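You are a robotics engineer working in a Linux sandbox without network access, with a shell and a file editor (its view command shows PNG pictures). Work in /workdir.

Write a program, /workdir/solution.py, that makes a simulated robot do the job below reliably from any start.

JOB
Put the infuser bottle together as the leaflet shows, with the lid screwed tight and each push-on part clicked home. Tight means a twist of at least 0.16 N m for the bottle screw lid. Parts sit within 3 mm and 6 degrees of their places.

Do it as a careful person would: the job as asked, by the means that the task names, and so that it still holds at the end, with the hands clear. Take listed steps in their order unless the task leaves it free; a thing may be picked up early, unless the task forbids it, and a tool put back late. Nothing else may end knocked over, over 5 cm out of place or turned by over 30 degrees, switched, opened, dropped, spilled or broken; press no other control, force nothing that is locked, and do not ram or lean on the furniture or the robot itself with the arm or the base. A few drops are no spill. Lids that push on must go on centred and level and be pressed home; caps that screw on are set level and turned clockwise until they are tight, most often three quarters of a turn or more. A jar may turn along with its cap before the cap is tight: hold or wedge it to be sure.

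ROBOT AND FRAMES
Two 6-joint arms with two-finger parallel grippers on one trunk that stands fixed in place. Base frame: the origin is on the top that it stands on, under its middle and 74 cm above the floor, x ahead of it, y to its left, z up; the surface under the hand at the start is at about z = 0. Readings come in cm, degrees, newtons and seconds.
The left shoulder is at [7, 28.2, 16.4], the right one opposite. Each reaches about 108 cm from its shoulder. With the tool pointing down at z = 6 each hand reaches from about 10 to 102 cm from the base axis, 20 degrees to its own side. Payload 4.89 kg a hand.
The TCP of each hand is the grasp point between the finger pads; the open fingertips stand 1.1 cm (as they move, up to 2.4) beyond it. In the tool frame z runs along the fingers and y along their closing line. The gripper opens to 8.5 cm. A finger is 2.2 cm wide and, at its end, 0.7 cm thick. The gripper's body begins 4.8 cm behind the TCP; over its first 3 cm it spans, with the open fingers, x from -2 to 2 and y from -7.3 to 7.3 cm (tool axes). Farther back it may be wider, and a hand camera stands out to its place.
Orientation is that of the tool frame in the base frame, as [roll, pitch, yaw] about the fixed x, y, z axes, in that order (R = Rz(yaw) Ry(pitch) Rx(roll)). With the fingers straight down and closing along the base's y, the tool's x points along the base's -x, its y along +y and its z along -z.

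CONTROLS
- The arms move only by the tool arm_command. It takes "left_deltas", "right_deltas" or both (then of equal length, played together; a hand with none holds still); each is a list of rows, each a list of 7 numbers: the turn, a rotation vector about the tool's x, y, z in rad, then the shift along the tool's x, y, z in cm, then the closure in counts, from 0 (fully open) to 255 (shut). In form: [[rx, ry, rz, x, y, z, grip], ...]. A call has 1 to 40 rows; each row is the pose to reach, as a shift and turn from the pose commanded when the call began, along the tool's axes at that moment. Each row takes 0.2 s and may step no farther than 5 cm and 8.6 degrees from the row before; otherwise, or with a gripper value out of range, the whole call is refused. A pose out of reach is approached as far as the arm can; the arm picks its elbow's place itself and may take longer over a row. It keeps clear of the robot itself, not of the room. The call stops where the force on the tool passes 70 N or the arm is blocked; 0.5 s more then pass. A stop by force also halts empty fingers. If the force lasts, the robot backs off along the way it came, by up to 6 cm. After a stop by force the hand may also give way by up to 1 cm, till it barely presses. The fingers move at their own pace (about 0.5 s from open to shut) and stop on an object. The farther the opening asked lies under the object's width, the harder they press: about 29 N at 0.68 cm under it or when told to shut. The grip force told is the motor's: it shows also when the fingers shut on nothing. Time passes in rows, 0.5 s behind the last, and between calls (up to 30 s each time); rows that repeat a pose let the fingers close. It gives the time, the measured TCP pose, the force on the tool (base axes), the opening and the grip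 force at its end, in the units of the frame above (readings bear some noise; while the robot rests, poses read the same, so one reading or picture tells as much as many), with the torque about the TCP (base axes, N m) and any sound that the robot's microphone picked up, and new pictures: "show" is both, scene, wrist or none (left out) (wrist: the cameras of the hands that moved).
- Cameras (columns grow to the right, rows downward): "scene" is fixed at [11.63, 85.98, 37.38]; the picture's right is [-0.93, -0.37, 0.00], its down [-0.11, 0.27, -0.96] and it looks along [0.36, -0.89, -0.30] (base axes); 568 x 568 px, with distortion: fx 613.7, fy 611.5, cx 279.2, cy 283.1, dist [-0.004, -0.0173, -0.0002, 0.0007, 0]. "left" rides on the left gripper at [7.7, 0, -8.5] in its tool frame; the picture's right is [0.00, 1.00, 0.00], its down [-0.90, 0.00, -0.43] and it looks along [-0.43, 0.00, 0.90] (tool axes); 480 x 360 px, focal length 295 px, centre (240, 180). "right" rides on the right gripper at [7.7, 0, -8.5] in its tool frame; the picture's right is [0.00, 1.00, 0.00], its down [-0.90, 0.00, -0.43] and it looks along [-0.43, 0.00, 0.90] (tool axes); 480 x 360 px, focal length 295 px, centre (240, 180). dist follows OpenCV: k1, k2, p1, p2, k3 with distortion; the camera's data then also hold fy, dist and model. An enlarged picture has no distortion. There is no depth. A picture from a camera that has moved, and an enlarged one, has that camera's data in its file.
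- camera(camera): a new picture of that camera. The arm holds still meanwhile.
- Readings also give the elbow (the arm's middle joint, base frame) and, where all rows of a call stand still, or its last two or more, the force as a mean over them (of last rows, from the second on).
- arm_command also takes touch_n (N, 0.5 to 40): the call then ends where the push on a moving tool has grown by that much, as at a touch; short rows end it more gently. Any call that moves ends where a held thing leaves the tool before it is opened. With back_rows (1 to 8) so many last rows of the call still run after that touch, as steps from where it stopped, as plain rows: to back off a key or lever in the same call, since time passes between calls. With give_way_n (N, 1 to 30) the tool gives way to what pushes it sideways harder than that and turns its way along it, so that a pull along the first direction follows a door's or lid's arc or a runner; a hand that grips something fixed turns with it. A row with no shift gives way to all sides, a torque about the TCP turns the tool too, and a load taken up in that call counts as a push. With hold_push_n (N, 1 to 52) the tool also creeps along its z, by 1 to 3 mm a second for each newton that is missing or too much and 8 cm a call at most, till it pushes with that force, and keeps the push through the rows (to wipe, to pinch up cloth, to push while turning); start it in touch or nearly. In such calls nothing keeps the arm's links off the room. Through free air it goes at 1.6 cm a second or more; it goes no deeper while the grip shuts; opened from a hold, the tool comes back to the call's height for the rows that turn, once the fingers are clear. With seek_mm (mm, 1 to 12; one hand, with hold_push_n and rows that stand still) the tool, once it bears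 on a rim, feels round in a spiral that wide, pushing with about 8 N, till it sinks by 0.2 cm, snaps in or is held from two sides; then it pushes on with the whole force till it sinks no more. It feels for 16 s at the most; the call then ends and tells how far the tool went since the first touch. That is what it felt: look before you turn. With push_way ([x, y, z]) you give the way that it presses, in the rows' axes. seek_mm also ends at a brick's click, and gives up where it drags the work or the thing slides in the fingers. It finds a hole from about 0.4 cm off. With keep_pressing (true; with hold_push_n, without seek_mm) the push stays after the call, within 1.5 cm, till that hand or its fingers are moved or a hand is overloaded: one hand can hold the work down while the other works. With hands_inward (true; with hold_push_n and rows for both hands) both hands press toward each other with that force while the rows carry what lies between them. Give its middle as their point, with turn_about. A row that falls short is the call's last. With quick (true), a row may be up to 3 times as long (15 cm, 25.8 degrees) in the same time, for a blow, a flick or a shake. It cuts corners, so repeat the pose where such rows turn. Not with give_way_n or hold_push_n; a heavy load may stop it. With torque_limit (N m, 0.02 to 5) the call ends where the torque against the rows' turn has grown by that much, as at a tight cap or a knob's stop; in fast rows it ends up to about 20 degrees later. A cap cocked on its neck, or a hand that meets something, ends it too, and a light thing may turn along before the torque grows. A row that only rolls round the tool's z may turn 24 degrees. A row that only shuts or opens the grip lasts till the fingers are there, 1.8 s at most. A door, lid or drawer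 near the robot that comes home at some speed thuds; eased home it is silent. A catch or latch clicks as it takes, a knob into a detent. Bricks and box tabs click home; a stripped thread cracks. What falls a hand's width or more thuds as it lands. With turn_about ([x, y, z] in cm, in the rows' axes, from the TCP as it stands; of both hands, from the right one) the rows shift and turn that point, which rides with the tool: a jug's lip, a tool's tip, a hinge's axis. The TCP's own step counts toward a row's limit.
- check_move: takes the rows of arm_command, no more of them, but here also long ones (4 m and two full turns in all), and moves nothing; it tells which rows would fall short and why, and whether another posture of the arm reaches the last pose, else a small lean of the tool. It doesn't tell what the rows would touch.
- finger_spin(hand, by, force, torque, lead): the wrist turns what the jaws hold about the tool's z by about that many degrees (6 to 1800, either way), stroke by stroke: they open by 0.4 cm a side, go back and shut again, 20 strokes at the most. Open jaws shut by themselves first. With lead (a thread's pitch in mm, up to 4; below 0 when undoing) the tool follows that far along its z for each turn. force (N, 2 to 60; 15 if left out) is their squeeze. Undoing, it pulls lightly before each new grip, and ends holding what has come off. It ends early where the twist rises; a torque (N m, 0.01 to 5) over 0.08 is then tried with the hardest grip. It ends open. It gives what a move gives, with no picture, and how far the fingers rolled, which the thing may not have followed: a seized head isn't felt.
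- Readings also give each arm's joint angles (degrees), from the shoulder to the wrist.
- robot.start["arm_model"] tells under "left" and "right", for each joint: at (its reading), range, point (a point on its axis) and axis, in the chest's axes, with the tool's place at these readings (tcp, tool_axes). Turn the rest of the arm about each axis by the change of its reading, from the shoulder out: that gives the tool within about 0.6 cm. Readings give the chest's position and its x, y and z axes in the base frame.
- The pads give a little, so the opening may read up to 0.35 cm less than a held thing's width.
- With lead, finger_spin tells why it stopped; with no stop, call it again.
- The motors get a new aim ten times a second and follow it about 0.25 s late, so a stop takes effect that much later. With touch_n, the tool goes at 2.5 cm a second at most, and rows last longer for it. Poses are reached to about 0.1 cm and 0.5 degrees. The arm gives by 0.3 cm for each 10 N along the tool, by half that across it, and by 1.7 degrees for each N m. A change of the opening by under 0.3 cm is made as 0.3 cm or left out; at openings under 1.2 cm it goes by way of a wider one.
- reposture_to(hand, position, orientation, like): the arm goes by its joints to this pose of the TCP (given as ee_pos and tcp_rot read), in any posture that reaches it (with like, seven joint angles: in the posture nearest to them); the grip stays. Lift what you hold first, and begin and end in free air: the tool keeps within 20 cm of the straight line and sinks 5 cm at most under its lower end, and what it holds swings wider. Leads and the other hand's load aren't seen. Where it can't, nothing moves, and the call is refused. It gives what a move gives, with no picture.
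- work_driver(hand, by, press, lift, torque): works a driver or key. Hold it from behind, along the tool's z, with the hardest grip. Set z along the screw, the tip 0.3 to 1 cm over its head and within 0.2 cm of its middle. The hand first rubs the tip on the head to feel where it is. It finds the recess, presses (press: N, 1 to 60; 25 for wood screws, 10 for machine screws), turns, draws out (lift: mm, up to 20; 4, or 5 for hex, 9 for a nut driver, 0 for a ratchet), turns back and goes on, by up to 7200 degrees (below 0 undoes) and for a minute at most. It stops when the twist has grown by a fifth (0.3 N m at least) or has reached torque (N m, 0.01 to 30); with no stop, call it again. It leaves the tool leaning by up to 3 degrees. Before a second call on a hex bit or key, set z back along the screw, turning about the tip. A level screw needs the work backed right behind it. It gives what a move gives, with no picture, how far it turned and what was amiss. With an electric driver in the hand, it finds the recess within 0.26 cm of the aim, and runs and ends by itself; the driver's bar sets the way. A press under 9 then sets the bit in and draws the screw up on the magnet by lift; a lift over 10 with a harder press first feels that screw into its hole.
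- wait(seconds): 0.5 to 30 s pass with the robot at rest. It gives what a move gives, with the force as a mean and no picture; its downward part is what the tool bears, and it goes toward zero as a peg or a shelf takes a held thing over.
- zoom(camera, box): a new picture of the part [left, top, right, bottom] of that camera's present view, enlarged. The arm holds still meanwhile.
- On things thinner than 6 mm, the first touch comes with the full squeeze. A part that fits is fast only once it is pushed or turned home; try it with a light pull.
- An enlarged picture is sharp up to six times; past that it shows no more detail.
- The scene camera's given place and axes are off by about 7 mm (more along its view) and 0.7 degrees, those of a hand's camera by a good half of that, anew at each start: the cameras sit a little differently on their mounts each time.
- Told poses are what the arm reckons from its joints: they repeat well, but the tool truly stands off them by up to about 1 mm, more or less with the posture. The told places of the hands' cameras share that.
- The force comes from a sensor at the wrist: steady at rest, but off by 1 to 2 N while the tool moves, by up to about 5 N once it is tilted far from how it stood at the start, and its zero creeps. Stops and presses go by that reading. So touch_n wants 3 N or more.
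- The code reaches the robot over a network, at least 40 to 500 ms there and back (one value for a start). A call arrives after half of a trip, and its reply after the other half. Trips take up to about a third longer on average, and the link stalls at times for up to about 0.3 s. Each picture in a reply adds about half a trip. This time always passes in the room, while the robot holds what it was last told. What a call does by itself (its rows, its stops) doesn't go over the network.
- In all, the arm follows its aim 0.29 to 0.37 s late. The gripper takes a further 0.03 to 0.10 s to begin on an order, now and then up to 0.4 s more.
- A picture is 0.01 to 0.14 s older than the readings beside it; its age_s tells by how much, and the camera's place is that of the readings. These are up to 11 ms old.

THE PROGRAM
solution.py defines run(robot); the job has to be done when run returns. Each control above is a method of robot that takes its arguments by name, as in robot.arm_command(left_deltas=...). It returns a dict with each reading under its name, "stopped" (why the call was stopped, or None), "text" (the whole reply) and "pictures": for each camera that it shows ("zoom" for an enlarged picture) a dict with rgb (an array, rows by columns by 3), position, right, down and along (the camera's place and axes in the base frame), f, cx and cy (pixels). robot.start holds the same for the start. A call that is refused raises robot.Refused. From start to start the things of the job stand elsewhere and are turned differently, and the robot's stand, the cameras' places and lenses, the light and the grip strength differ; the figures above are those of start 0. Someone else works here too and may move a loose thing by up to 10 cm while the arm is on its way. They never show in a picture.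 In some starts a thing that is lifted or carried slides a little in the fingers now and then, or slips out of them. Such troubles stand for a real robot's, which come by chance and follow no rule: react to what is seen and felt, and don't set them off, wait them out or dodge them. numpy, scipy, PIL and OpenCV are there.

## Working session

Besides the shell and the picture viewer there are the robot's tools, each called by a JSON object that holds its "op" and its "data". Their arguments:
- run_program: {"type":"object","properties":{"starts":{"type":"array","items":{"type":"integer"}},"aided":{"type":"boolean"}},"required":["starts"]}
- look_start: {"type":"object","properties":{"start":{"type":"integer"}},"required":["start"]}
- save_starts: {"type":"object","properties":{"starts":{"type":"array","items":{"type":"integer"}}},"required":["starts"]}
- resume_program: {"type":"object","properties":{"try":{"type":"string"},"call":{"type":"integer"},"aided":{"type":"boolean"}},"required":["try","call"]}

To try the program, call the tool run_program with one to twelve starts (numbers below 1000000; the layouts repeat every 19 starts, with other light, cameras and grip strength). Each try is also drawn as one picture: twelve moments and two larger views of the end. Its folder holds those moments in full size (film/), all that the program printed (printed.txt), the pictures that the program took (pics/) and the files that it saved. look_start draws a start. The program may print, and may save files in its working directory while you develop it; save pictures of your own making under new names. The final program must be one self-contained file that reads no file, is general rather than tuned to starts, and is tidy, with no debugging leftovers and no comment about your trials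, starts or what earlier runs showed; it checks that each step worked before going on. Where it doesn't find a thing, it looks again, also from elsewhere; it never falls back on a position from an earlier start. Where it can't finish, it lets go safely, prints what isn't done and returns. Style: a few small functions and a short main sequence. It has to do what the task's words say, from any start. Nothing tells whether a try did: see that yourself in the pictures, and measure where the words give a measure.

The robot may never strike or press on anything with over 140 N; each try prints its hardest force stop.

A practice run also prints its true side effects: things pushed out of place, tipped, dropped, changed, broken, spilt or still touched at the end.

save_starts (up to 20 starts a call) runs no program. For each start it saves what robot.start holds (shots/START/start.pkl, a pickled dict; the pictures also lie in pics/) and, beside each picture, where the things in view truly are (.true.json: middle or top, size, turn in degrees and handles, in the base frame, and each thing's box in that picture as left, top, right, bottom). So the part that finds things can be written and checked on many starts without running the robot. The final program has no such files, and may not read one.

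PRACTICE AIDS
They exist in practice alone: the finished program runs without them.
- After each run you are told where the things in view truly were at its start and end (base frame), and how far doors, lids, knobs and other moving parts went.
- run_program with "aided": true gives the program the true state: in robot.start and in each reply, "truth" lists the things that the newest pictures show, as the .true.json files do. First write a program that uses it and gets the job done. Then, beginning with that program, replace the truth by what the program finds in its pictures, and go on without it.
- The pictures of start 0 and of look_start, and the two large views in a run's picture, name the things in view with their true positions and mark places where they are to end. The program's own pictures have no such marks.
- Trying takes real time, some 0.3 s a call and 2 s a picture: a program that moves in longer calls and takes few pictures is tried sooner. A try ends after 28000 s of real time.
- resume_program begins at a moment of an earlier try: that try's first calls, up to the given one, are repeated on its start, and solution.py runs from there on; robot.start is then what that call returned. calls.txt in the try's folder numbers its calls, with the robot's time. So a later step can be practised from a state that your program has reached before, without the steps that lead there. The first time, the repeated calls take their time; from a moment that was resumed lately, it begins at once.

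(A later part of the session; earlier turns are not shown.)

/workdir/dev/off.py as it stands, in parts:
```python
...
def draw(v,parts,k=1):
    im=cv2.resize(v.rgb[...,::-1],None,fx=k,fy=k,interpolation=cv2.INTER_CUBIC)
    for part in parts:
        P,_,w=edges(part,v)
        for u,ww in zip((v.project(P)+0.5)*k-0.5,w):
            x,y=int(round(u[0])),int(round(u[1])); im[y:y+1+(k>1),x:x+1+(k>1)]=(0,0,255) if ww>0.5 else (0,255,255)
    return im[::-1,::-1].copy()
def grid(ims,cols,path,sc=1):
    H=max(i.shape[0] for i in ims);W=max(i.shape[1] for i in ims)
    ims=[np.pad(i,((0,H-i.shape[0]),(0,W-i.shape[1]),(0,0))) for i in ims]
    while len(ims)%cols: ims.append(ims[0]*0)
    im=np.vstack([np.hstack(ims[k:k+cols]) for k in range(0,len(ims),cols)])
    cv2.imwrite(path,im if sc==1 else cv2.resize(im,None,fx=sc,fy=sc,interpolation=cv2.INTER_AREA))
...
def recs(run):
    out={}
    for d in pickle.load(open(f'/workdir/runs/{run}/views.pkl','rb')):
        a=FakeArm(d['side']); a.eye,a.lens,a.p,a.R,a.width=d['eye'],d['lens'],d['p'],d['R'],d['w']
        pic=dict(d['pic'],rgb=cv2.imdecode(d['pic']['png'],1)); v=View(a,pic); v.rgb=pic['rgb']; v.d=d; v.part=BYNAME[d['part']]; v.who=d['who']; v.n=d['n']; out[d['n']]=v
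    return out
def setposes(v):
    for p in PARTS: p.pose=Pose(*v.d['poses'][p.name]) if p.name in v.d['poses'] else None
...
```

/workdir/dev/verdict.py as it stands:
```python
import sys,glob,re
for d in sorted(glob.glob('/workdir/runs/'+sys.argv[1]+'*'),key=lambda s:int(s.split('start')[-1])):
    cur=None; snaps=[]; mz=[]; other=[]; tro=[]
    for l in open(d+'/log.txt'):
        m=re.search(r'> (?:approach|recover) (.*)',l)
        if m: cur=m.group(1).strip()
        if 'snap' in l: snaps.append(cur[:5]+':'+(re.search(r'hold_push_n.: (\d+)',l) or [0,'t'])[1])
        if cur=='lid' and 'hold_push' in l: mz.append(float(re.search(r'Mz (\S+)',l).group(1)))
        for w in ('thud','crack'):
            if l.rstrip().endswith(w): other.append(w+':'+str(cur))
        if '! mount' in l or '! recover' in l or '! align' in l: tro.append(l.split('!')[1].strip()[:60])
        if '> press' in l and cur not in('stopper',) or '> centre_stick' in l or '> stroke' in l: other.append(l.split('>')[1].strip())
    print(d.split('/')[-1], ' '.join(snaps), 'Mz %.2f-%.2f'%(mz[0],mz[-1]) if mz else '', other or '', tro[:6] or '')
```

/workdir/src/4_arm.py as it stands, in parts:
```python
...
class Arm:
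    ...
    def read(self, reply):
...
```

{"op": "run_program", "data": {"starts": [69,70,71,72,73,74,75,77,78,80,82,83], "aided": false}}

```text
start 69: the program ran to its end; ended at 1375 s after 826 calls; force stops 0; side effects: none; picture: runs/041_start69/film.png
truly, at the start (base frame, cm): grip sleeve middle [35.7, -22.2, 3.4], turned -47.0 degrees; carry loop middle [19.0, 17.2, 2.0], turned -90.0 degrees; infuser basket middle [29.6, 15.3, 5.8], turned -157.0 degrees; ice stick middle [32.7, -4.5, 4.8], turned 176.0 degrees; seal ring middle [19.0, -23.0, 2.0], turned -90.0 degrees; bottle body middle [38.3, 10.2, 3.5], turned 69.0 degrees; ice stick stopper middle [22.4, -43.2, 1.9], turned -148.0 degrees; strainer middle [27.5, -23.0, 2.6], turned -90.0 degrees; bottle screw lid middle [29.0, -31.9, 3.3], turned 152.0 degrees; spout cap middle [33.4, -12.6, 2.1], turned -16.0 degrees; bottle leaflet middle [54.8, -12.7, 13.3], turned -90.0 degrees; bottle work board middle [27.5, -11.0, 1.1], turned -90.0 degrees; bottle boot middle [23.5, -11.0, 2.1], turned -90.0 degrees; purple stock tumbler middle [58.0, -57.5, 4.5], turned 90.0 degrees; red stock tumbler middle [57.5, -66.0, 4.5], turned 90.0 degrees
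truly, at the end (base frame, cm): grip sleeve middle [23.6, -11.0, 5.8], turned -23.0 degrees; carry loop middle [23.5, -12.4, 14.4], turned -93.0 degrees; bottle body middle [23.6, -11.0, 8.8], turned -5.0 degrees; bottle screw lid middle [23.6, -11.0, 17.2], turned -8.0 degrees; drinking spout middle [23.6, -11.0, 20.3], turned 98.0 degrees; spout cap middle [23.6, -11.0, 21.0], turned -1.0 degrees; blue stock tumbler middle [48.5, 42.5, 4.5], turned 90.0 degrees; yellow stock tumbler middle [58.5, 35.5, 4.5], turned 90.0 degrees; purple stock tumbler middle [58.0, -57.5, 4.5], turned 90.0 degrees; red stock tumbler middle [57.5, -66.0, 4.5], turned 90.0 degrees; bottle leaflet middle [54.8, -12.7, 13.3], turned -90.0 degrees
the stopper slipped out of the fingers
the bottle is assembled

start 70: the program ran to its end; ended at 734 s after 557 calls; force stops 0; side effects: none; picture: runs/041_start70/film.png
truly, at the start (base frame, cm): grip sleeve middle [27.8, 2.5, 3.4], turned 88.0 degrees; infuser basket middle [40.0, 29.3, 5.8], turned -73.0 degrees; ice stick middle [37.2, -13.7, 4.8], turned -24.0 degrees; seal ring middle [24.0, -18.0, 2.0], turned -90.0 degrees; bottle body middle [43.6, -12.6, 3.5], turned 124.0 degrees; ice stick stopper middle [43.2, -30.5, 1.9], turned 124.0 degrees; strainer middle [32.5, -18.0, 2.6], turned -90.0 degrees; bottle screw lid middle [43.7, -22.9, 3.3], turned -32.0 degrees; drinking spout middle [15.7, -31.5, 1.4], turned -82.0 degrees; spout cap middle [37.4, -21.8, 2.1], turned -90.0 degrees; bottle leaflet middle [59.8, -6.0, 13.3], turned -90.0 degrees; purple stock tumbler middle [63.0, -52.5, 4.5], turned 90.0 degrees; red stock tumbler middle [62.5, -61.0, 4.5], turned 90.0 degrees; bottle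 work board middle [32.5, -6.0, 1.1], turned -90.0 degrees; bottle boot middle [28.5, -6.0, 2.1], turned -90.0 degrees; yellow stock tumbler middle [63.5, 40.5, 4.5], turned 90.0 degrees
truly, at the end (base frame, cm): grip sleeve middle [28.6, -6.0, 5.8], turned 85.0 degrees; carry loop middle [28.7, -7.5, 14.4], turned -90.0 degrees; infuser basket middle [28.7, -6.0, 12.7], turned -118.0 degrees; ice stick middle [28.8, -6.0, 12.1], turned -16.0 degrees; seal ring middle [28.7, -5.9, 17.5], turned -74.0 degrees; bottle body middle [28.7, -6.1, 8.8], turned 67.0 degrees; strainer middle [28.7, -6.0, 17.9], turned -75.0 degrees; bottle screw lid middle [31.3, 15.0, 3.3], turned -144.0 degrees; drinking spout middle [15.7, -31.5, 1.4], turned -82.0 degrees; spout cap middle [37.4, -21.8, 2.1], turned -90.0 degrees; bottle work board middle [32.5, -6.0, 1.1], turned -90.0 degrees; bottle boot middle [28.7, -6.1, 2.1], turned -91.0 degrees; bottle leaflet middle [59.8, -6.0, 13.3], turned -90.0 degrees; blue stock tumbler middle [53.5, 47.5, 4.5], turned 90.0 degrees; yellow stock tumbler middle [63.5, 40.5, 4.5], turned 90.0 degrees
the bottle is not where it was
the right arm has no clear way back
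the right arm has no clear way back
the right arm has no clear way back
the right arm has no clear way back
the right arm has no clear way back
the right arm has no clear way back
the right arm has no clear way back
the right arm has no clear way back
the right arm has no clear way back
the right arm has no clear way back
the right arm has no clear way back
the right arm has no clear way back
the right arm has no clear way back
the lid could not be fitted; not fitted: lid, spout, cap
the left arm has no clear way back
the right arm has no clear way back

start 71: the program ran to its end; ended at 926 s after 694 calls; force stops 0; side effects: none; picture: runs/041_start71/film.png
truly, at the start (base frame, cm): grip sleeve middle [47.8, 2.9, 3.4], turned -131.0 degrees; carry loop middle [29.0, 27.2, 2.0], turned -90.0 degrees; infuser basket middle [39.3, 34.0, 5.8], turned 85.0 degrees; ice stick middle [47.7, 18.3, 4.8], turned -56.0 degrees; seal ring middle [29.0, -13.0, 2.0], turned -90.0 degrees; bottle body middle [32.0, 17.9, 3.5], turned 166.0 degrees; ice stick stopper middle [40.0, -32.9, 1.9], turned 96.0 degrees; strainer middle [37.5, -13.0, 2.6], turned -90.0 degrees; bottle screw lid middle [47.2, -19.1, 3.3], turned 26.0 degrees; drinking spout middle [30.5, -31.3, 2.3], turned -8.0 degrees; spout cap middle [34.3, -19.1, 2.1], turned -157.0 degrees; bottle leaflet middle [64.8, -1.0, 13.3], turned -90.0 degrees; bottle work board middle [37.5, -1.0, 1.1], turned -90.0 degrees; bottle boot middle [33.5, -1.0, 2.1], turned -90.0 degrees; purple stock tumbler middle [68.0, -47.5, 4.5], turned 90.0 degrees; yellow stock tumbler middle [68.5, 45.5, 4.5], turned 90.0 degrees
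truly, at the end (base frame, cm): grip sleeve middle [33.6, -1.1, 5.8], turned -143.0 degrees; carry loop middle [33.7, -2.6, 14.4], turned -90.0 degrees; infuser basket middle [33.6, -1.0, 12.7], turned 44.0 degrees; ice stick middle [33.7, -0.9, 12.1], turned -89.0 degrees; bottle body middle [33.6, -1.1, 8.8], turned -135.0 degrees; bottle screw lid middle [33.6, -1.1, 17.2], turned -132.0 degrees; drinking spout middle [33.6, -1.1, 20.3], turned 38.0 degrees; spout cap middle [33.6, -1.1, 21.0], turned -123.0 degrees; blue stock tumbler middle [58.5, 52.5, 4.5], turned 90.0 degrees; purple stock tumbler middle [68.0, -47.5, 4.5], turned 90.0 degrees; yellow stock tumbler middle [68.5, 45.5, 4.5], turned 90.0 degrees; green stock tumbler middle [67.0, 54.0, 4.5], turned 90.0 degrees; red stock tumbler middle [67.5, -56.0, 4.5], turned 90.0 degrees
the body slipped out of the fingers
the bottle is assembled

start 72: the program ran to its end; ended at 910 s after 661 calls; force stops 0; side effects: none; picture: runs/041_start72/film.png
truly, at the start (base frame, cm): grip sleeve middle [49.9, -12.1, 3.4], turned 166.0 degrees; carry loop middle [29.0, 17.2, 2.0], turned -90.0 degrees; infuser basket middle [40.9, 23.8, 5.8], turned 168.0 degrees; ice stick middle [31.4, 3.7, 4.8], turned 30.0 degrees; seal ring middle [29.0, -23.0, 2.0], turned -90.0 degrees; bottle body middle [42.6, 11.2, 3.5], turned 174.0 degrees; ice stick stopper middle [33.7, -47.5, 1.9], turned -30.0 degrees; strainer middle [37.5, -23.0, 2.6], turned -90.0 degrees; bottle screw lid middle [44.5, -21.1, 3.3], turned 87.0 degrees; drinking spout middle [25.0, -8.1, 2.3], turned 140.0 degrees; spout cap middle [39.9, -11.7, 2.1], turned -110.0 degrees; bottle leaflet middle [65.2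, -9.9, 13.3], turned -89.0 degrees; purple stock tumbler middle [68.0, -57.5, 4.5], turned 90.0 degrees; red stock tumbler middle [67.5, -66.0, 4.5], turned 90.0 degrees; bottle work board middle [37.5, -11.0, 1.1], turned -90.0 degrees; bottle boot middle [33.5, -11.0, 2.1], turned -90.0 degrees
truly, at the end (base frame, cm): grip sleeve middle [33.8, -11.1, 5.8], turned -178.0 degrees; carry loop middle [33.8, -12.6, 14.4], turned -90.0 degrees; infuser basket middle [33.8, -11.1, 12.7], turned 124.0 degrees; ice stick middle [33.9, -11.0, 12.1], turned 15.0 degrees; bottle body middle [33.8, -11.1, 8.8], turned 145.0 degrees; bottle screw lid middle [33.8, -11.1, 17.2], turned -94.0 degrees; drinking spout middle [33.8, -11.1, 20.3], turned 126.0 degrees; spout cap middle [33.8, -11.1, 21.0], turned -81.0 degrees; yellow stock tumbler middle [68.5, 35.5, 4.5], turned 90.0 degrees; purple stock tumbler middle [68.0, -57.5, 4.5], turned 90.0 degrees; red stock tumbler middle [67.5, -66.0, 4.5], turned 90.0 degrees; bottle boot middle [33.8, -11.1, 2.1], turned -89.0 degrees; bottle work board middle [37.5, -11.0, 1.1], turned -90.0 degrees; bottle leaflet middle [65.2, -9.9, 13.3], turned -89.0 degrees
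the bottle is assembled

start 73: the program ran to its end; ended at 1101 s after 698 calls; force stops 0; side effects: none; picture: runs/041_start73/film.png
truly, at the start (base frame, cm): grip sleeve middle [32.0, 6.5, 3.4], turned -166.0 degrees; carry loop middle [29.0, 17.2, 2.0], turned -90.0 degrees; infuser basket middle [32.5, 25.6, 5.8], turned 162.0 degrees; ice stick middle [47.0, -21.8, 4.8], turned 49.0 degrees; seal ring middle [29.0, -23.0, 2.0], turned -90.0 degrees; bottle body middle [46.0, 10.0, 8.4], turned -90.0 degrees; ice stick stopper middle [40.6, -48.5, 1.9], turned -151.0 degrees; strainer middle [37.5, -23.0, 2.6], turned -90.0 degrees; bottle screw lid middle [44.4, -32.8, 3.3], turned -72.0 degrees; drinking spout middle [19.6, -22.5, 1.4], turned 73.0 degrees; spout cap middle [47.5, -4.9, 2.1], turned -50.0 degrees; bottle leaflet middle [64.8, -12.6, 13.3], turned -90.0 degrees; purple stock tumbler middle [68.0, -57.5, 4.5], turned 90.0 degrees; bottle work board middle [37.5, -11.0, 1.1], turned -90.0 degrees; red stock tumbler middle [67.5, -66.0, 4.5], turned 90.0 degrees; bottle boot middle [33.5, -11.0, 2.1], turned -90.0 degrees
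truly, at the end (base frame, cm): grip sleeve middle [33.7, -10.9, 5.8], turned -161.0 degrees; carry loop middle [33.7, -12.4, 14.4], turned -88.0 degrees; infuser basket middle [33.7, -11.0, 12.7], turned 117.0 degrees; ice stick middle [33.7, -10.8, 12.1], turned 66.0 degrees; bottle body middle [33.7, -11.0, 8.8], turned -125.0 degrees; bottle screw lid middle [33.7, -11.0, 17.2], turned 143.0 degrees; drinking spout middle [33.7, -11.0, 20.3], turned 102.0 degrees; spout cap middle [33.7, -11.0, 21.0], turned -49.0 degrees; blue stock tumbler middle [58.5, 42.5, 4.5], turned 90.0 degrees; green stock tumbler middle [67.0, 44.0, 4.5], turned 90.0 degrees; yellow stock tumbler middle [68.5, 35.5, 4.5], turned 90.0 degrees; purple stock tumbler middle [68.0, -57.5, 4.5], turned 90.0 degrees; bottle leaflet middle [64.8, -12.6, 13.3], turned -90.0 degrees; red stock tumbler middle [67.5, -66.0, 4.5], turned 90.0 degrees; bottle boot middle [33.7, -11.0, 2.1], turned -90.0 degrees; bottle work board middle [37.5, -11.0, 1.1], turned -90.0 degrees
the body slipped out of the fingers
the bottle is assembled

start 74: the program ran to its end; ended at 996 s after 660 calls; force stops 0; side effects: none; picture: runs/041_start74/film.png
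truly, at the start (base frame, cm): grip sleeve middle [42.7, -3.0, 3.4], turned 97.0 degrees; carry loop middle [29.0, 17.2, 2.0], turned -90.0 degrees; infuser basket middle [51.8, 18.4, 5.8], turned -142.0 degrees; ice stick middle [50.9, -32.2, 4.8], turned 160.0 degrees; seal ring middle [29.0, -23.0, 2.0], turned -90.0 degrees; bottle body middle [44.9, -13.6, 3.5], turned -50.0 degrees; ice stick stopper middle [36.7, -34.1, 1.9], turned -81.0 degrees; strainer middle [37.5, -23.0, 2.6], turned -90.0 degrees; bottle screw lid middle [44.4, 6.7, 3.3], turned -133.0 degrees; drinking spout middle [27.1, 0.7, 2.3], turned 44.0 degrees; spout cap middle [31.2, -27.9, 2.1], turned -9.0 degrees; bottle leaflet middle [64.8, -9.7, 13.3], turned -91.0 degrees; purple stock tumbler middle [68.0, -57.5, 4.5], turned 90.0 degrees; red stock tumbler middle [67.5, -66.0, 4.5], turned 90.0 degrees; bottle work board middle [37.5, -11.0, 1.1], turned -90.0 degrees; bottle boot middle [33.5, -11.0, 2.1], turned -90.0 degrees
truly, at the end (base frame, cm): grip sleeve middle [33.5, -10.9, 5.8], turned 79.0 degrees; carry loop middle [33.4, -12.5, 14.4], turned -92.0 degrees; infuser basket middle [33.6, -11.0, 12.7], turned -174.0 degrees; ice stick middle [33.6, -11.0, 12.1], turned -168.0 degrees; bottle body middle [33.5, -10.9, 8.8], turned -89.0 degrees; bottle screw lid middle [33.5, -10.9, 17.2], turned 6.0 degrees; drinking spout middle [33.5, -10.9, 20.3], turned 40.0 degrees; spout cap middle [33.5, -10.9, 21.0], turned 20.0 degrees; yellow stock tumbler middle [68.5, 35.5, 4.5], turned 90.0 degrees; purple stock tumbler middle [68.0, -57.5, 4.5], turned 90.0 degrees; red stock tumbler middle [67.5, -66.0, 4.5], turned 90.0 degrees; bottle boot middle [33.5, -10.9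, 2.1], turned -91.0 degrees; bottle work board middle [37.5, -11.0, 1.1], turned -90.0 degrees; bottle leaflet middle [64.8, -9.7, 13.3], turned -91.0 degrees
the bottle is assembled

start 75: the program ran to its end; ended at 1118 s after 692 calls; force stops 0; side effects: none; picture: runs/041_start75/film.png
truly, at the start (base frame, cm): grip sleeve middle [31.2, 6.1, 3.4], turned 28.0 degrees; infuser basket middle [30.3, 38.2, 2.1], turned 0.0 degrees; ice stick middle [39.1, -3.6, 4.8], turned 67.0 degrees; bottle body middle [40.3, 6.7, 3.5], turned 121.0 degrees; ice stick stopper middle [37.0, -38.0, 1.9], turned -13.0 degrees; strainer middle [27.5, -18.0, 2.6], turned -90.0 degrees; bottle screw lid middle [35.0, -24.4, 3.3], turned 166.0 degrees; drinking spout middle [21.7, -38.2, 2.3], turned 161.0 degrees; spout cap middle [35.6, -10.9, 2.1], turned -176.0 degrees; bottle leaflet middle [54.9, -5.0, 13.3], turned -90.0 degrees; purple stock tumbler middle [58.0, -52.5, 4.5], turned 90.0 degrees; red stock tumbler middle [57.5, -61.0, 4.5], turned 90.0 degrees; bottle work board middle [27.5, -6.0, 1.1], turned -90.0 degrees; yellow stock tumbler middle [58.5, 40.5, 4.5], turned 90.0 degrees; bottle boot middle [23.5, -6.0, 2.1], turned -90.0 degrees
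truly, at the end (base frame, cm): grip sleeve middle [23.6, -5.9, 5.8], turned 16.0 degrees; carry loop middle [23.6, -7.4, 14.4], turned -92.0 degrees; infuser basket middle [23.6, -5.9, 12.7], turned -138.0 degrees; bottle body middle [23.6, -5.9, 8.8], turned 17.0 degrees; bottle screw lid middle [23.6, -5.9, 17.2], turned 9.0 degrees; drinking spout middle [23.6, -5.9, 20.3], turned 131.0 degrees; spout cap middle [23.6, -5.9, 21.0], turned -161.0 degrees; blue stock tumbler middle [48.5, 47.5, 4.5], turned 90.0 degrees; yellow stock tumbler middle [58.5, 40.5, 4.5], turned 90.0 degrees; green stock tumbler middle [57.0, 49.0, 4.5], turned 90.0 degrees; purple stock tumbler middle [58.0, -52.5, 4.5], turned 90.0 degrees; red stock tumbler middle [57.5, -61.0, 4.5], turned 90.0 degrees; bottle leaflet middle [54.9, -5.0, 13.3], turned -90.0 degrees
the bottle is assembled

start 77: the program ran to its end; ended at 1101 s after 732 calls; force stops 0; side effects: none; picture: runs/041_start77/film.png
truly, at the start (base frame, cm): grip sleeve middle [27.6, 16.0, 3.4], turned 158.0 degrees; carry loop middle [19.0, 27.2, 2.0], turned -90.0 degrees; infuser basket middle [30.7, 43.8, 2.0], turned -168.0 degrees; ice stick middle [40.4, 10.7, 4.8], turned -111.0 degrees; bottle body middle [30.7, 0.9, 3.5], turned -131.0 degrees; strainer middle [27.5, -13.0, 2.6], turned -90.0 degrees; bottle screw lid middle [36.6, -21.9, 3.3], turned -142.0 degrees; spout cap middle [41.0, -0.4, 2.1], turned 136.0 degrees; bottle leaflet middle [54.2, 0.4, 13.3], turned -91.0 degrees; purple stock tumbler middle [58.0, -47.5, 4.5], turned 90.0 degrees; yellow stock tumbler middle [58.5, 45.5, 4.5], turned 90.0 degrees; blue stock tumbler middle [48.5, 52.5, 4.5], turned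 90.0 degrees; red stock tumbler middle [57.5, -56.0, 4.5], turned 90.0 degrees; bottle work board middle [27.5, -1.0, 1.1], turned -90.0 degrees; green stock tumbler middle [57.0, 54.0, 4.5], turned 90.0 degrees
truly, at the end (base frame, cm): grip sleeve middle [23.7, -1.1, 5.8], turned 128.0 degrees; carry loop middle [23.7, -2.6, 14.4], turned -91.0 degrees; infuser basket middle [23.8, -1.1, 12.7], turned 177.0 degrees; ice stick middle [23.8, -1.1, 12.1], turned -137.0 degrees; bottle body middle [23.7, -1.1, 8.8], turned 37.0 degrees; bottle screw lid middle [23.7, -1.1, 17.2], turned 73.0 degrees; drinking spout middle [23.7, -1.1, 20.3], turned 113.0 degrees; spout cap middle [23.7, -1.1, 21.0], turned 151.0 degrees; blue stock tumbler middle [48.5, 52.5, 4.5], turned 90.0 degrees; yellow stock tumbler middle [58.5, 45.5, 4.5], turned 90.0 degrees; purple stock tumbler middle [58.0, -47.5, 4.5], turned 90.0 degrees; green stock tumbler middle [57.0, 54.0, 4.5], turned 90.0 degrees; red stock tumbler middle [57.5, -56.0, 4.5], turned 90.0 degrees
the bottle is assembled

start 78: the program ran to its end; ended at 1529 s after 1002 calls; force stops 0; side effects: none; picture: runs/041_start78/film.png
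truly, at the start (base frame, cm): grip sleeve middle [28.4, 21.4, 3.4], turned -37.0 degrees; carry loop middle [19.0, 32.2, 2.0], turned -90.0 degrees; infuser basket middle [49.0, 32.7, 2.0], turned -85.0 degrees; ice stick middle [40.3, 14.1, 4.8], turned 61.0 degrees; seal ring middle [19.0, -8.0, 2.0], turned -90.0 degrees; bottle body middle [39.2, 22.6, 3.5], turned 163.0 degrees; ice stick stopper middle [30.4, -19.8, 1.9], turned 143.0 degrees; strainer middle [27.5, -8.0, 2.6], turned -90.0 degrees; bottle screw lid middle [38.8, 7.5, 3.3], turned 59.0 degrees; drinking spout middle [10.7, -1.2, 1.4], turned -156.0 degrees; spout cap middle [40.3, -5.4, 2.1], turned 171.0 degrees; bottle leaflet middle [54.8, 4.0, 13.3], turned -90.0 degrees; purple stock tumbler middle [58.0, -42.5, 4.5], turned 90.0 degrees; yellow stock tumbler middle [58.5, 50.5, 4.5], turned 90.0 degrees; blue stock tumbler middle [48.5, 57.5, 4.5], turned 90.0 degrees; red stock tumbler middle [57.5, -51.0, 4.5], turned 90.0 degrees
truly, at the end (base frame, cm): grip sleeve middle [23.5, 4.1, 5.8], turned -74.0 degrees; carry loop middle [23.6, 2.6, 14.4], turned -88.0 degrees; infuser basket middle [23.5, 4.0, 12.7], turned -29.0 degrees; ice stick middle [23.6, 4.1, 12.1], turned 33.0 degrees; bottle body middle [23.5, 4.1, 8.8], turned 35.0 degrees; bottle screw lid middle [23.5, 4.1, 17.2], turned -160.0 degrees; drinking spout middle [23.5, 4.1, 20.3], turned -165.0 degrees; spout cap middle [23.5, 4.1, 21.0], turned -173.0 degrees; purple stock tumbler middle [58.0, -42.5, 4.5], turned 90.0 degrees; red stock tumbler middle [57.5, -51.0, 4.5], turned 90.0 degrees; blue stock tumbler middle [48.5, 57.5, 4.5], turned 90.0 degrees; yellow stock tumbler middle [58.5, 50.5, 4.5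], turned 90.0 degrees; green stock tumbler middle [57.0, 59.0, 4.5], turned 90.0 degrees; bottle leaflet middle [54.8, 4.0, 13.3], turned -90.0 degrees
the stopper slipped out of the fingers
the strainer does not go in
the bottle is assembled

start 80: the program ran to its end; ended at 1056 s after 730 calls; force stops 0; side effects: none; picture: runs/041_start80/film.png
truly, at the start (base frame, cm): grip sleeve middle [32.9, 26.5, 3.4], turned -81.0 degrees; carry loop middle [24.0, 32.2, 2.0], turned -90.0 degrees; infuser basket middle [44.4, 29.4, 5.8], turned 116.0 degrees; ice stick middle [39.6, -1.1, 4.8], turned -165.0 degrees; seal ring middle [24.0, -8.0, 2.0], turned -90.0 degrees; bottle body middle [43.4, 11.2, 3.5], turned -18.0 degrees; ice stick stopper middle [38.5, -27.9, 1.9], turned -142.0 degrees; strainer middle [32.5, -8.0, 2.6], turned -90.0 degrees; bottle screw lid middle [43.0, -13.0, 3.3], turned 165.0 degrees; drinking spout middle [24.1, -25.4, 2.3], turned -156.0 degrees; spout cap middle [30.2, -13.4, 2.1], turned 147.0 degrees; bottle leaflet middle [59.8, 4.0, 13.3], turned -90.0 degrees; purple stock tumbler middle [63.0, -42.5, 4.5], turned 90.0 degrees; yellow stock tumbler middle [63.5, 50.5, 4.5], turned 90.0 degrees; red stock tumbler middle [62.5, -51.0, 4.5], turned 90.0 degrees; blue stock tumbler middle [53.5, 57.5, 4.5], turned 90.0 degrees
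truly, at the end (base frame, cm): grip sleeve middle [28.6, 4.0, 5.8], turned -134.0 degrees; carry loop middle [28.6, 2.5, 14.4], turned -91.0 degrees; infuser basket middle [28.7, 3.9, 12.7], turned 70.0 degrees; ice stick middle [28.7, 3.9, 12.1], turned -151.0 degrees; bottle body middle [28.7, 4.0, 8.8], turned 11.0 degrees; bottle screw lid middle [28.7, 4.0, 17.2], turned 9.0 degrees; drinking spout middle [28.7, 4.0, 20.3], turned -122.0 degrees; spout cap middle [28.7, 4.0, 21.0], turned 162.0 degrees; blue stock tumbler middle [53.5, 57.5, 4.5], turned 90.0 degrees; purple stock tumbler middle [63.0, -42.5, 4.5], turned 90.0 degrees; red stock tumbler middle [62.5, -51.0, 4.5], turned 90.0 degrees; yellow stock tumbler middle [63.5, 50.5, 4.5], turned 90.0 degrees; green stock tumbler middle [62.0, 59.0, 4.5], turned 90.0 degrees
the sleeve slipped out of the fingers
the bottle is assembled

start 82: the program ran to its end; ended at 1389 s after 812 calls; force stops 0; side effects: none; picture: runs/041_start82/film.png
truly, at the start (base frame, cm): grip sleeve middle [43.0, 6.3, 3.4], turned -159.0 degrees; carry loop middle [24.0, 32.2, 2.0], turned -90.0 degrees; infuser basket middle [42.0, 33.0, 5.8], turned 7.0 degrees; ice stick middle [43.9, 18.6, 4.8], turned -143.0 degrees; seal ring middle [24.0, -8.0, 2.0], turned -90.0 degrees; bottle body middle [38.2, 22.0, 3.5], turned -166.0 degrees; ice stick stopper middle [35.3, -36.3, 0.9], turned -155.0 degrees; strainer middle [32.5, -8.0, 2.6], turned -90.0 degrees; bottle screw lid middle [34.2, -15.2, 3.3], turned -108.0 degrees; spout cap middle [42.7, -14.8, 2.1], turned 166.0 degrees; bottle leaflet middle [58.8, 0.1, 13.3], turned -90.0 degrees; purple stock tumbler middle [63.0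, -42.5, 4.5], turned 90.0 degrees; red stock tumbler middle [62.5, -51.0, 4.5], turned 90.0 degrees; bottle work board middle [32.5, 4.0, 1.1], turned -90.0 degrees; bottle boot middle [28.5, 4.0, 2.1], turned -90.0 degrees
truly, at the end (base frame, cm): grip sleeve middle [28.5, 3.9, 5.8], turned 179.0 degrees; carry loop middle [28.5, 2.5, 14.4], turned -90.0 degrees; infuser basket middle [28.5, 3.9, 12.7], turned -40.0 degrees; ice stick middle [28.4, 4.0, 12.1], turned -179.0 degrees; bottle body middle [28.5, 3.9, 8.8], turned 180.0 degrees; bottle screw lid middle [28.5, 3.9, 17.2], turned 94.0 degrees; drinking spout middle [28.5, 3.9, 20.3], turned 166.0 degrees; spout cap middle [28.5, 3.9, 21.0], turned -164.0 degrees; blue stock tumbler middle [53.5, 57.5, 4.5], turned 90.0 degrees; purple stock tumbler middle [63.0, -42.5, 4.5], turned 90.0 degrees; red stock tumbler middle [62.5, -51.0, 4.5], turned 90.0 degrees; yellow stock tumbler middle [63.5, 50.5, 4.5], turned 90.0 degrees; green stock tumbler middle [62.0, 59.0, 4.5], turned 90.0 degrees
the strainer does not go in
the strainer slipped out of the fingers
the bottle is assembled

start 83: the program ran to its end; ended at 969 s after 627 calls; force stops 0; side effects: none; picture: runs/041_start83/film.png
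truly, at the start (base frame, cm): grip sleeve middle [25.3, -20.6, 3.4], turned 101.0 degrees; carry loop middle [19.0, 27.2, 2.0], turned -90.0 degrees; infuser basket middle [30.0, 33.2, 5.8], turned -46.0 degrees; ice stick middle [25.2, 20.1, 4.8], turned 103.0 degrees; seal ring middle [19.0, -13.0, 2.0], turned -90.0 degrees; bottle body middle [38.3, 4.9, 3.5], turned 92.0 degrees; strainer middle [27.5, -13.0, 2.6], turned -90.0 degrees; bottle screw lid middle [34.7, -11.2, 3.3], turned 167.0 degrees; drinking spout middle [13.0, -8.4, 2.3], turned 173.0 degrees; spout cap middle [34.0, -23.1, 2.1], turned -131.0 degrees; bottle leaflet middle [54.8, -1.0, 13.3], turned -90.0 degrees; purple stock tumbler middle [58.0, -47.5, 4.5], turned 90.0 degrees; red stock tumbler middle [57.5, -56.0, 4.5], turned 90.0 degrees; bottle work board middle [27.5, -1.0, 1.1], turned -90.0 degrees; bottle boot middle [23.5, -1.0, 2.1], turned -90.0 degrees
truly, at the end (base frame, cm): grip sleeve middle [23.6, -0.9, 5.8], turned 134.0 degrees; carry loop middle [23.5, -2.5, 14.4], turned -90.0 degrees; bottle body middle [23.5, -1.0, 8.8], turned 171.0 degrees; strainer middle [23.5, -1.0, 17.9], turned -72.0 degrees; bottle screw lid middle [23.5, -1.0, 17.2], turned -37.0 degrees; drinking spout middle [23.5, -1.0, 20.3], turned 172.0 degrees; spout cap middle [23.5, -1.0, 21.0], turned -86.0 degrees; blue stock tumbler middle [48.5, 52.5, 4.5], turned 90.0 degrees; yellow stock tumbler middle [58.5, 45.5, 4.5], turned 90.0 degrees; purple stock tumbler middle [58.0, -47.5, 4.5], turned 90.0 degrees; green stock tumbler middle [57.0, 54.0, 4.5], turned 90.0 degrees; red stock tumbler middle [57.5, -56.0, 4.5], turned 90.0 degrees
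the bottle is assembled
```

```bash
cd /workdir; python dev/verdict.py 041 | cut -c1-330; grep -v "check:\|fit approach\|cand\|'grip': 8.5" runs/041_start70/log.txt | cut -c1-200 | awk '/approach seal/{f=1} f' | head -75
```

```text
041_start69 body:22 stopp:22 strai:22 spout:22 cap:14 Mz 0.00-0.28  ['mount the stopper slipped out of the fingers']
041_start70 body:22 stopp:22 strai:22  ['stroke_down sleeve left'] ['mount the bottle is not where it was', 'recover the right arm has no clear way back', 'recover the right arm has no clear way back', 'recover the right arm has no clear way back', 'recover the right arm has no clear way back', 'recover the right arm has no clea
041_start71 body:22 stopp:22 strai:22 spout:22 cap:14 Mz 0.00-0.29 ['stroke_down sleeve left'] ['mount the body slipped out of the fingers']
041_start72 body:22 stopp:22 strai:22 spout:22 cap:14 Mz 0.01-0.26  
041_start73 body:22 stopp:22 strai:22 spout:14 cap:14 Mz -0.04-0.31  ['mount the body slipped out of the fingers']
041_start74 body:22 stopp:22 strai:22 spout:22 cap:14 Mz 0.03-0.30 ['stroke_down sleeve left'] 
041_start75 body:22 stopp:22 strai:22 spout:22 cap:14 Mz -0.04-0.23  
041_start77 body:22 stopp:22 strai:22 spout:22 cap:14 Mz 0.00-0.29  
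041_start78 body:22 stopp:22 strai:22 spout:22 cap:14 Mz 0.01-0.27 ['thud:stopper'] ['mount the stopper slipped out of the fingers', 'mount the strainer does not go in']
041_start80 body:22 stopp:22 strai:22 spout:22 cap:14 Mz 0.01-0.29 ['thud:sleeve'] ['mount the sleeve slipped out of the fingers']
041_start82 body:22 stopp:22 strai:14 spout:22 cap:14 Mz 0.01-0.28 ['thud:strainer'] ['mount the strainer does not go in', 'recover the strainer slipped out of the fingers']
041_start83 body:22 stopp:22 strai:22 spout:22 cap:14 Mz 0.00-0.28  
[459 606s]  > approach seal ring
[461 606s]   = plan_grasp seal ring [ 23.92 -18.02   2.06] tilt 0.3 -> ('right', (15, 0, np.float64(0.235)), 'w 1.95')
[467 612s]  > pick seal ring right
[469 615s]     r {'touch_n': 4} p [ 23.92 -18.06   4.31] tip 1.86 w 1.28 F [0.9, -0.4, 0.7] Mz 0.0 j6 11.8  
[471 618s]     r {'grip': 1.97, 'gf': 0.1} p [ 23.94 -18.05   4.32] tip 1.88 w 1.92 F [1.2, -0.1, 0.4] Mz 0.0 j6 11.4  
[473 620s]  > carry_over seal ring right
[482 626s]   fit locate_bottle strainer [80, 81, 82] score 0.58 moved [-0.02 -0.04  0.03] [28.65 -6.02 17.89] tilt 0.0
[482 626s]   fit locate_bottle strainer [80, 81, 82] score 0.58 moved [-0.02 -0.05  0.03] [28.65 -6.02 17.89] tilt 0.0
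[482 626s]   fit locate_bottle strainer [80, 81, 82] score 0.59 moved [-0.    0.    0.01] [28.65 -6.02 17.9 ] tilt 0.0
[483 626s]    fit check_load seal ring [83] score 0.51 moved [ 0.01  0.01 -0.02] [28.75 -5.97 21.14] tilt 0.6
[483 626s]    fit check_load seal ring [83] score 0.51 moved [ 0.02  0.01 -0.02] [28.75 -5.97 21.14] tilt 0.6
[483 626s]    fit check_load seal ring [83] score 0.51 moved [ 0.03  0.02 -0.04] [28.77 -5.96 21.11] tilt 0.5
[483 626s]   = check_load seal ring [28.74 -5.98 21.16] tilt 0.3 -> 
[486 630s]  > lower seal ring right
[489 636s]     r {'touch_n': 4} p [28.66 -5.93 20.44] tip 18.00 w 1.92 F [1.0, -0.3, 0.2] Mz -0.01 j6 8.8 stopped in row 15 (right hand): the force on the tool change 
[493 642s]    r {'grip': 1.3, 'gf': 0.1} p [28.67 -5.91 20.43] tip 17.98 w 1.32 F [0.4, -0.7, 0.3] Mz 0.01 j6 8.8  
[502 648s]   fit is_seated seal ring [84, 85] score 0.35 moved [0.09 0.05 0.17] [28.75 -5.98 17.  ] tilt 1.4
[502 648s]   fit is_seated seal ring [84, 85] score 0.36 moved [0.06 0.03 0.27] [28.71 -5.99 17.11] tilt 2.9
[502 648s]  = is_seated seal ring [28.75 -5.98 17.  ] tilt 1.4 -> True
[505 652s] = mount seal ring [28.75 -5.98 17.  ] tilt 1.4 -> True
[505 652s]  > approach lid
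[507 652s]   = plan_grasp lid [ 43.63 -22.96   3.42] tilt 0.6 -> ('right', (30, 0, np.float64(2.345)), 'w 5.55')
[513 657s]  > pick lid right
[517 664s]     r {'touch_n': 4} p [ 43.67 -22.94   5.17] tip 3.43 w 6.72 F [0.6, 0.1, 0.2] Mz 0.02 j6 -21.6  
[521 668s]     r {'grip': 4.57, 'gf': 31.6} p [ 43.66 -22.95   5.3 ] tip 3.28 w 5.56 F [0.4, 0.2, 1.4] Mz 0.0 j6 -21.5  
[524 673s]  > hold_bottle left
[527 683s]     l {'touch_n': 4} p [28.54 -6.19 10.47] tip 9.33 w 8.48 F [-1.2, 0.2, -1.2] Mz 0.12 j6 14.7  
[528 684s]     l {'grip': 6.5, 'gf': 0.0} p [28.55 -6.18 10.47] tip 8.67 w 6.48 F [-1.2, 0.1, -1.2] Mz 0.11 j6 14.7  
[529 686s]     l {'grip': 5.8, 'gf': 0.0} p [28.55 -6.18 10.46] tip 8.49 w 5.8 F [-1.3, 0.3, -1.2] Mz 0.14 j6 14.7  
[530 687s]     l {'grip': 5.3, 'gf': 0.0} p [28.55 -6.18 10.46] tip 8.39 w 5.28 F [-1.2, 0.2, -1.4] Mz 0.1 j6 14.7  
[531 688s]     l {'grip': 4.0, 'gf': 34.8} p [28.55 -6.17 10.47] tip 8.37 w 5.16 F [-1.4, 0.9, -0.7] Mz 0.14 j6 14.7  
[531 688s]  > carry_over lid right
[540 700s]   fit locate_bottle strainer [88, 89, 90] score 0.16 moved [-0.06 -0.11  0.01] [28.59 -6.14 17.86] tilt 0.0
[540 700s]   fit locate_bottle strainer [88, 89, 90] score 0.19 moved [-0.5  0.6 -0. ] [28.15 -5.43 17.85] tilt 0.0
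[540 700s]   fit locate_bottle strainer [88, 89, 90] score 0.19 moved [-0.02  0.06  0.  ] [28.57 -6.07 17.87] tilt 0.0
[540 700s]  ! carry_over the bottle is not where it was
[540 700s] ! mount the bottle is not where it was
[540 700s] > recover lid
[541 702s]    l {'grip': 5.0, 'gf': 3.3} p [28.55 -6.17 10.46] tip 8.36 w 5.16 F [-1.6, 0.6, -0.5] Mz 0.16 j6 14.4  
[542 704s]    l {'grip': 5.6, 'gf': 0.0} p [28.55 -6.17 10.46] tip 8.46 w 5.64 F [-1.3, 0.4, -1.3] Mz 0.15 j6 14.4  
[546 709s]  > put_down lid right
[550 723s]    fit check_load lid [91] score 0.43 moved [-0.01 -0.05  0.06] [31.22 15.06  4.98] tilt 0.8
[550 723s]    fit check_load lid [91] score 0.42 moved [-0.01 -0.04  0.06] [31.22 15.06  4.98] tilt 0.8
[550 723s]    fit check_load lid [91] score 0.45 moved [-0.01 -0.07  0.04] [31.22 15.04  4.96] tilt 0.8
[550 723s]   = check_load lid [31.23 15.11  4.92] tilt 0.3 -> 
[553 728s]     r {'touch_n': 4} p [31.24 15.    5.37] tip 3.35 w 5.56 F [0.7, 0.3, 1.1] Mz 0.01 j6 138.6 stopped in row 12 (right hand): the force on the tool change 
[554 730s]     r {'grip': 5.47, 'gf': 3.1} p [31.24 15.    5.36] tip 3.34 w 5.56 F [0.7, 0.6, 0.5] Mz 0.0 j6 138.6  
[555 731s]     r {'grip': 5.87, 'gf': 0.1} p [31.24 15.    5.35] tip 3.41 w 5.92 F [0.5, 0.8, 0.6] Mz 0.0 j6 138.6  
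[556 733s]     r {'grip': 6.73, 'gf': 0.0} p [31.23 15.    5.35] tip 3.61 w 6.72 F [0.4, 0.6, 0.4] Mz 0.0 j6 138.6  
[557 734s] ! recover the right arm has no clear way back
[557 734s] > recover lid
[557 734s] ! recover the right arm has no clear way back
[557 734s] > recover lid
[557 734s] ! recover the right arm has no clear way back
[557 734s] > recover lid
[557 734s] ! recover the right arm has no clear way back
[557 734s] > recover lid
[557 734s] ! recover the right arm has no clear way back
[557 734s] > recover lid
[557 734s] ! recover the right arm has no clear way back
[557 734s] > recover lid
[557 734s] ! recover the right arm has no clear way back
[557 734s] > recover lid
[557 734s] ! recover the right arm has no clear way back
[557 734s] > recover lid
[557 734s] ! recover the right arm has no clear way back
[557 734s] > recover lid
[557 734s] ! recover the right arm has no clear way back
[557 734s] > recover lid
[557 734s] ! recover the right arm has no clear way back
[557 734s] > recover lid
[557 734s] ! recover the right arm has no clear way back
[557 734s] > recover lid
[557 734s] ! recover the right arm has no clear way back
[557 734s] END cpu 101
```

View /workdir/runs/041_start70/film.png

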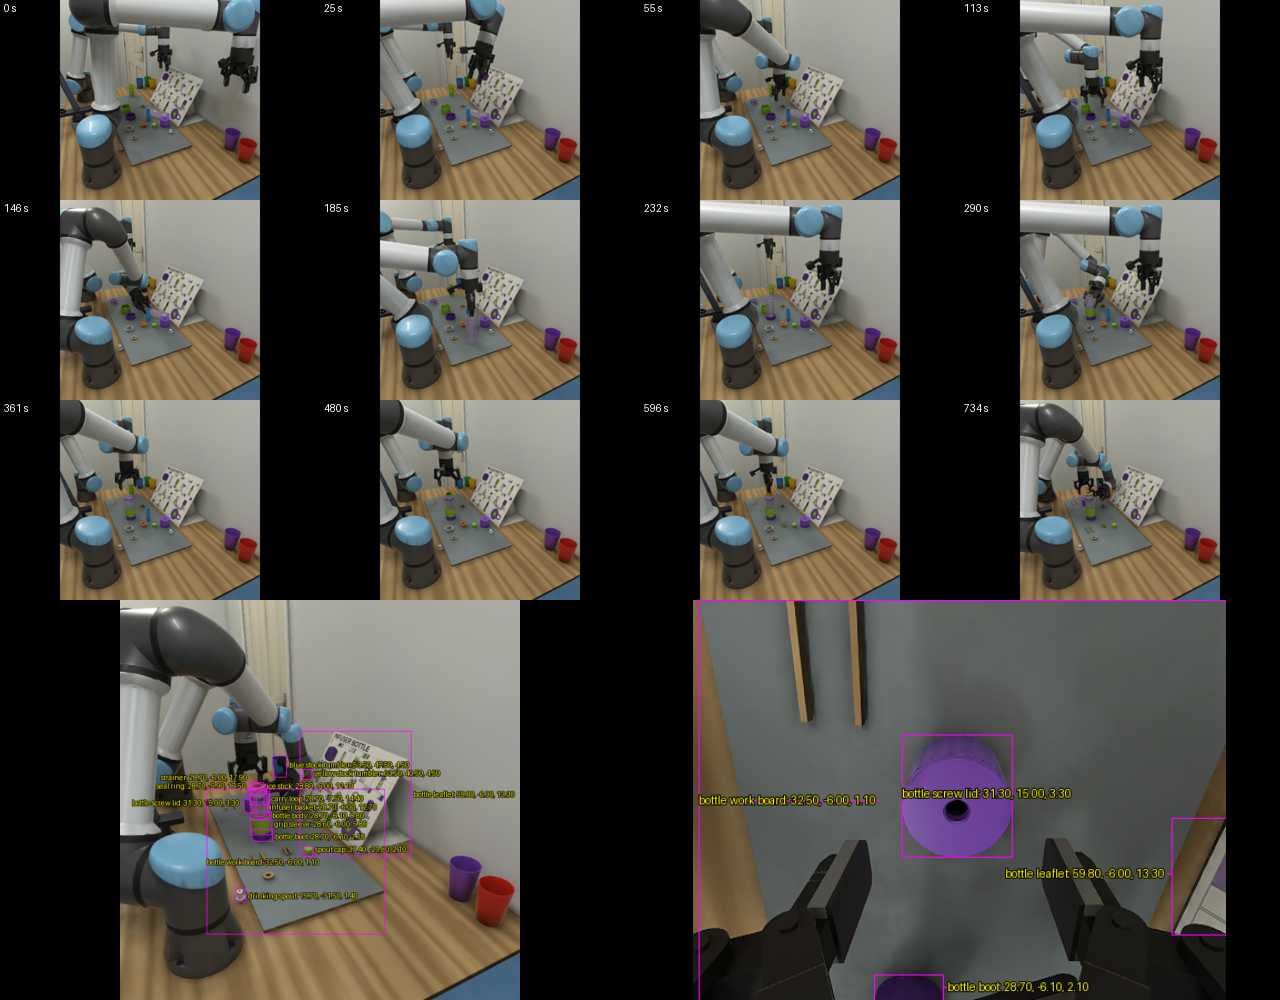

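```bash
cd /workdir; cat > tmp/a.py <<'E'
exec(open('/workdir/dev/off.py').read())
ims=[]
R=recs('041_start70')
for n in (83,84,85,88,89,90):
    v=R[n]; setposes(v); ims.append(draw(v,[v.part]))
grid(ims,3,'/workdir/tmp/a.png',1)
E
python tmp/a.py; for d in runs/039_start* runs/041_start*; do awk '/carry_over lid/{f=1} /lower lid/{f=0} f' $d/log.txt | grep "fit locate" | tail -1 | grep -o "score [0-9.]*" | tr '\n' ' '; done; echo;  grep -h "fit is_seated seal" runs/041*/log.txt | cut -c1-140 | awk 'NR%2'
```

```text
score 0.38 score 0.48 score 0.47 score 0.50 score 0.47 score 0.43 score 0.35 score 0.36 score 0.42 score 0.43 score 0.41 score 0.40 score 0.19 score 0.33 score 0.36 score 0.35 score 0.37 score 0.37 score 0.45 score 0.38 score 0.40 score 0.39 score 0.44 
[630 1024s]   fit is_seated seal ring [107, 108] score 0.61 moved [-0.03  0.04  0.06] [ 23.5  -11.01  16.89] tilt 0.2
[502 648s]   fit is_seated seal ring [84, 85] score 0.35 moved [0.09 0.05 0.17] [28.75 -5.98 17.  ] tilt 1.4
[537 694s]   fit is_seated seal ring [98, 99] score 0.66 moved [ 0.07 -0.03  0.01] [33.71 -1.11 16.85] tilt 0.3
[470 604s]   fit is_seated seal ring [83, 84] score 0.60 moved [-0.01 -0.05  0.09] [ 33.69 -11.27  16.93] tilt 1.1
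[501 758s]   fit is_seated seal ring [98, 99] score 0.72 moved [-0.05 -0.01  0.06] [ 33.71 -11.08  16.9 ] tilt 0.1
[490 703s]   fit is_seated seal ring [84, 85] score 0.65 moved [ 0.02 -0.07 -0.02] [ 33.64 -10.97  16.81] tilt 1.3
[506 779s]   fit is_seated seal ring [88, 89] score 0.53 moved [-0.01 -0.06  0.07] [23.55 -5.95 16.9 ] tilt 1.1
[500 708s]   fit is_seated seal ring [88, 89] score 0.57 moved [-0.11  0.03  0.08] [23.6  -0.97 16.92] tilt 0.9
[840 1260s]   fit is_seated seal ring [143, 144] score 0.51 moved [ 0.01 -0.02  0.09] [23.52  3.91 16.92] tilt 1.2
[546 752s]   fit is_seated seal ring [97, 98] score 0.59 moved [-0.03 -0.    0.05] [28.58  3.91 16.88] tilt 0.4
[653 1085s]   fit is_seated seal ring [106, 107] score 0.61 moved [-0.   -0.02 -0.01] [28.55  3.78 16.83] tilt 0.6
[464 694s]   fit is_seated seal ring [83, 84] score 0.61 moved [ 0.02  0.04 -0.  ] [23.58 -1.   16.83] tilt 1.2
```

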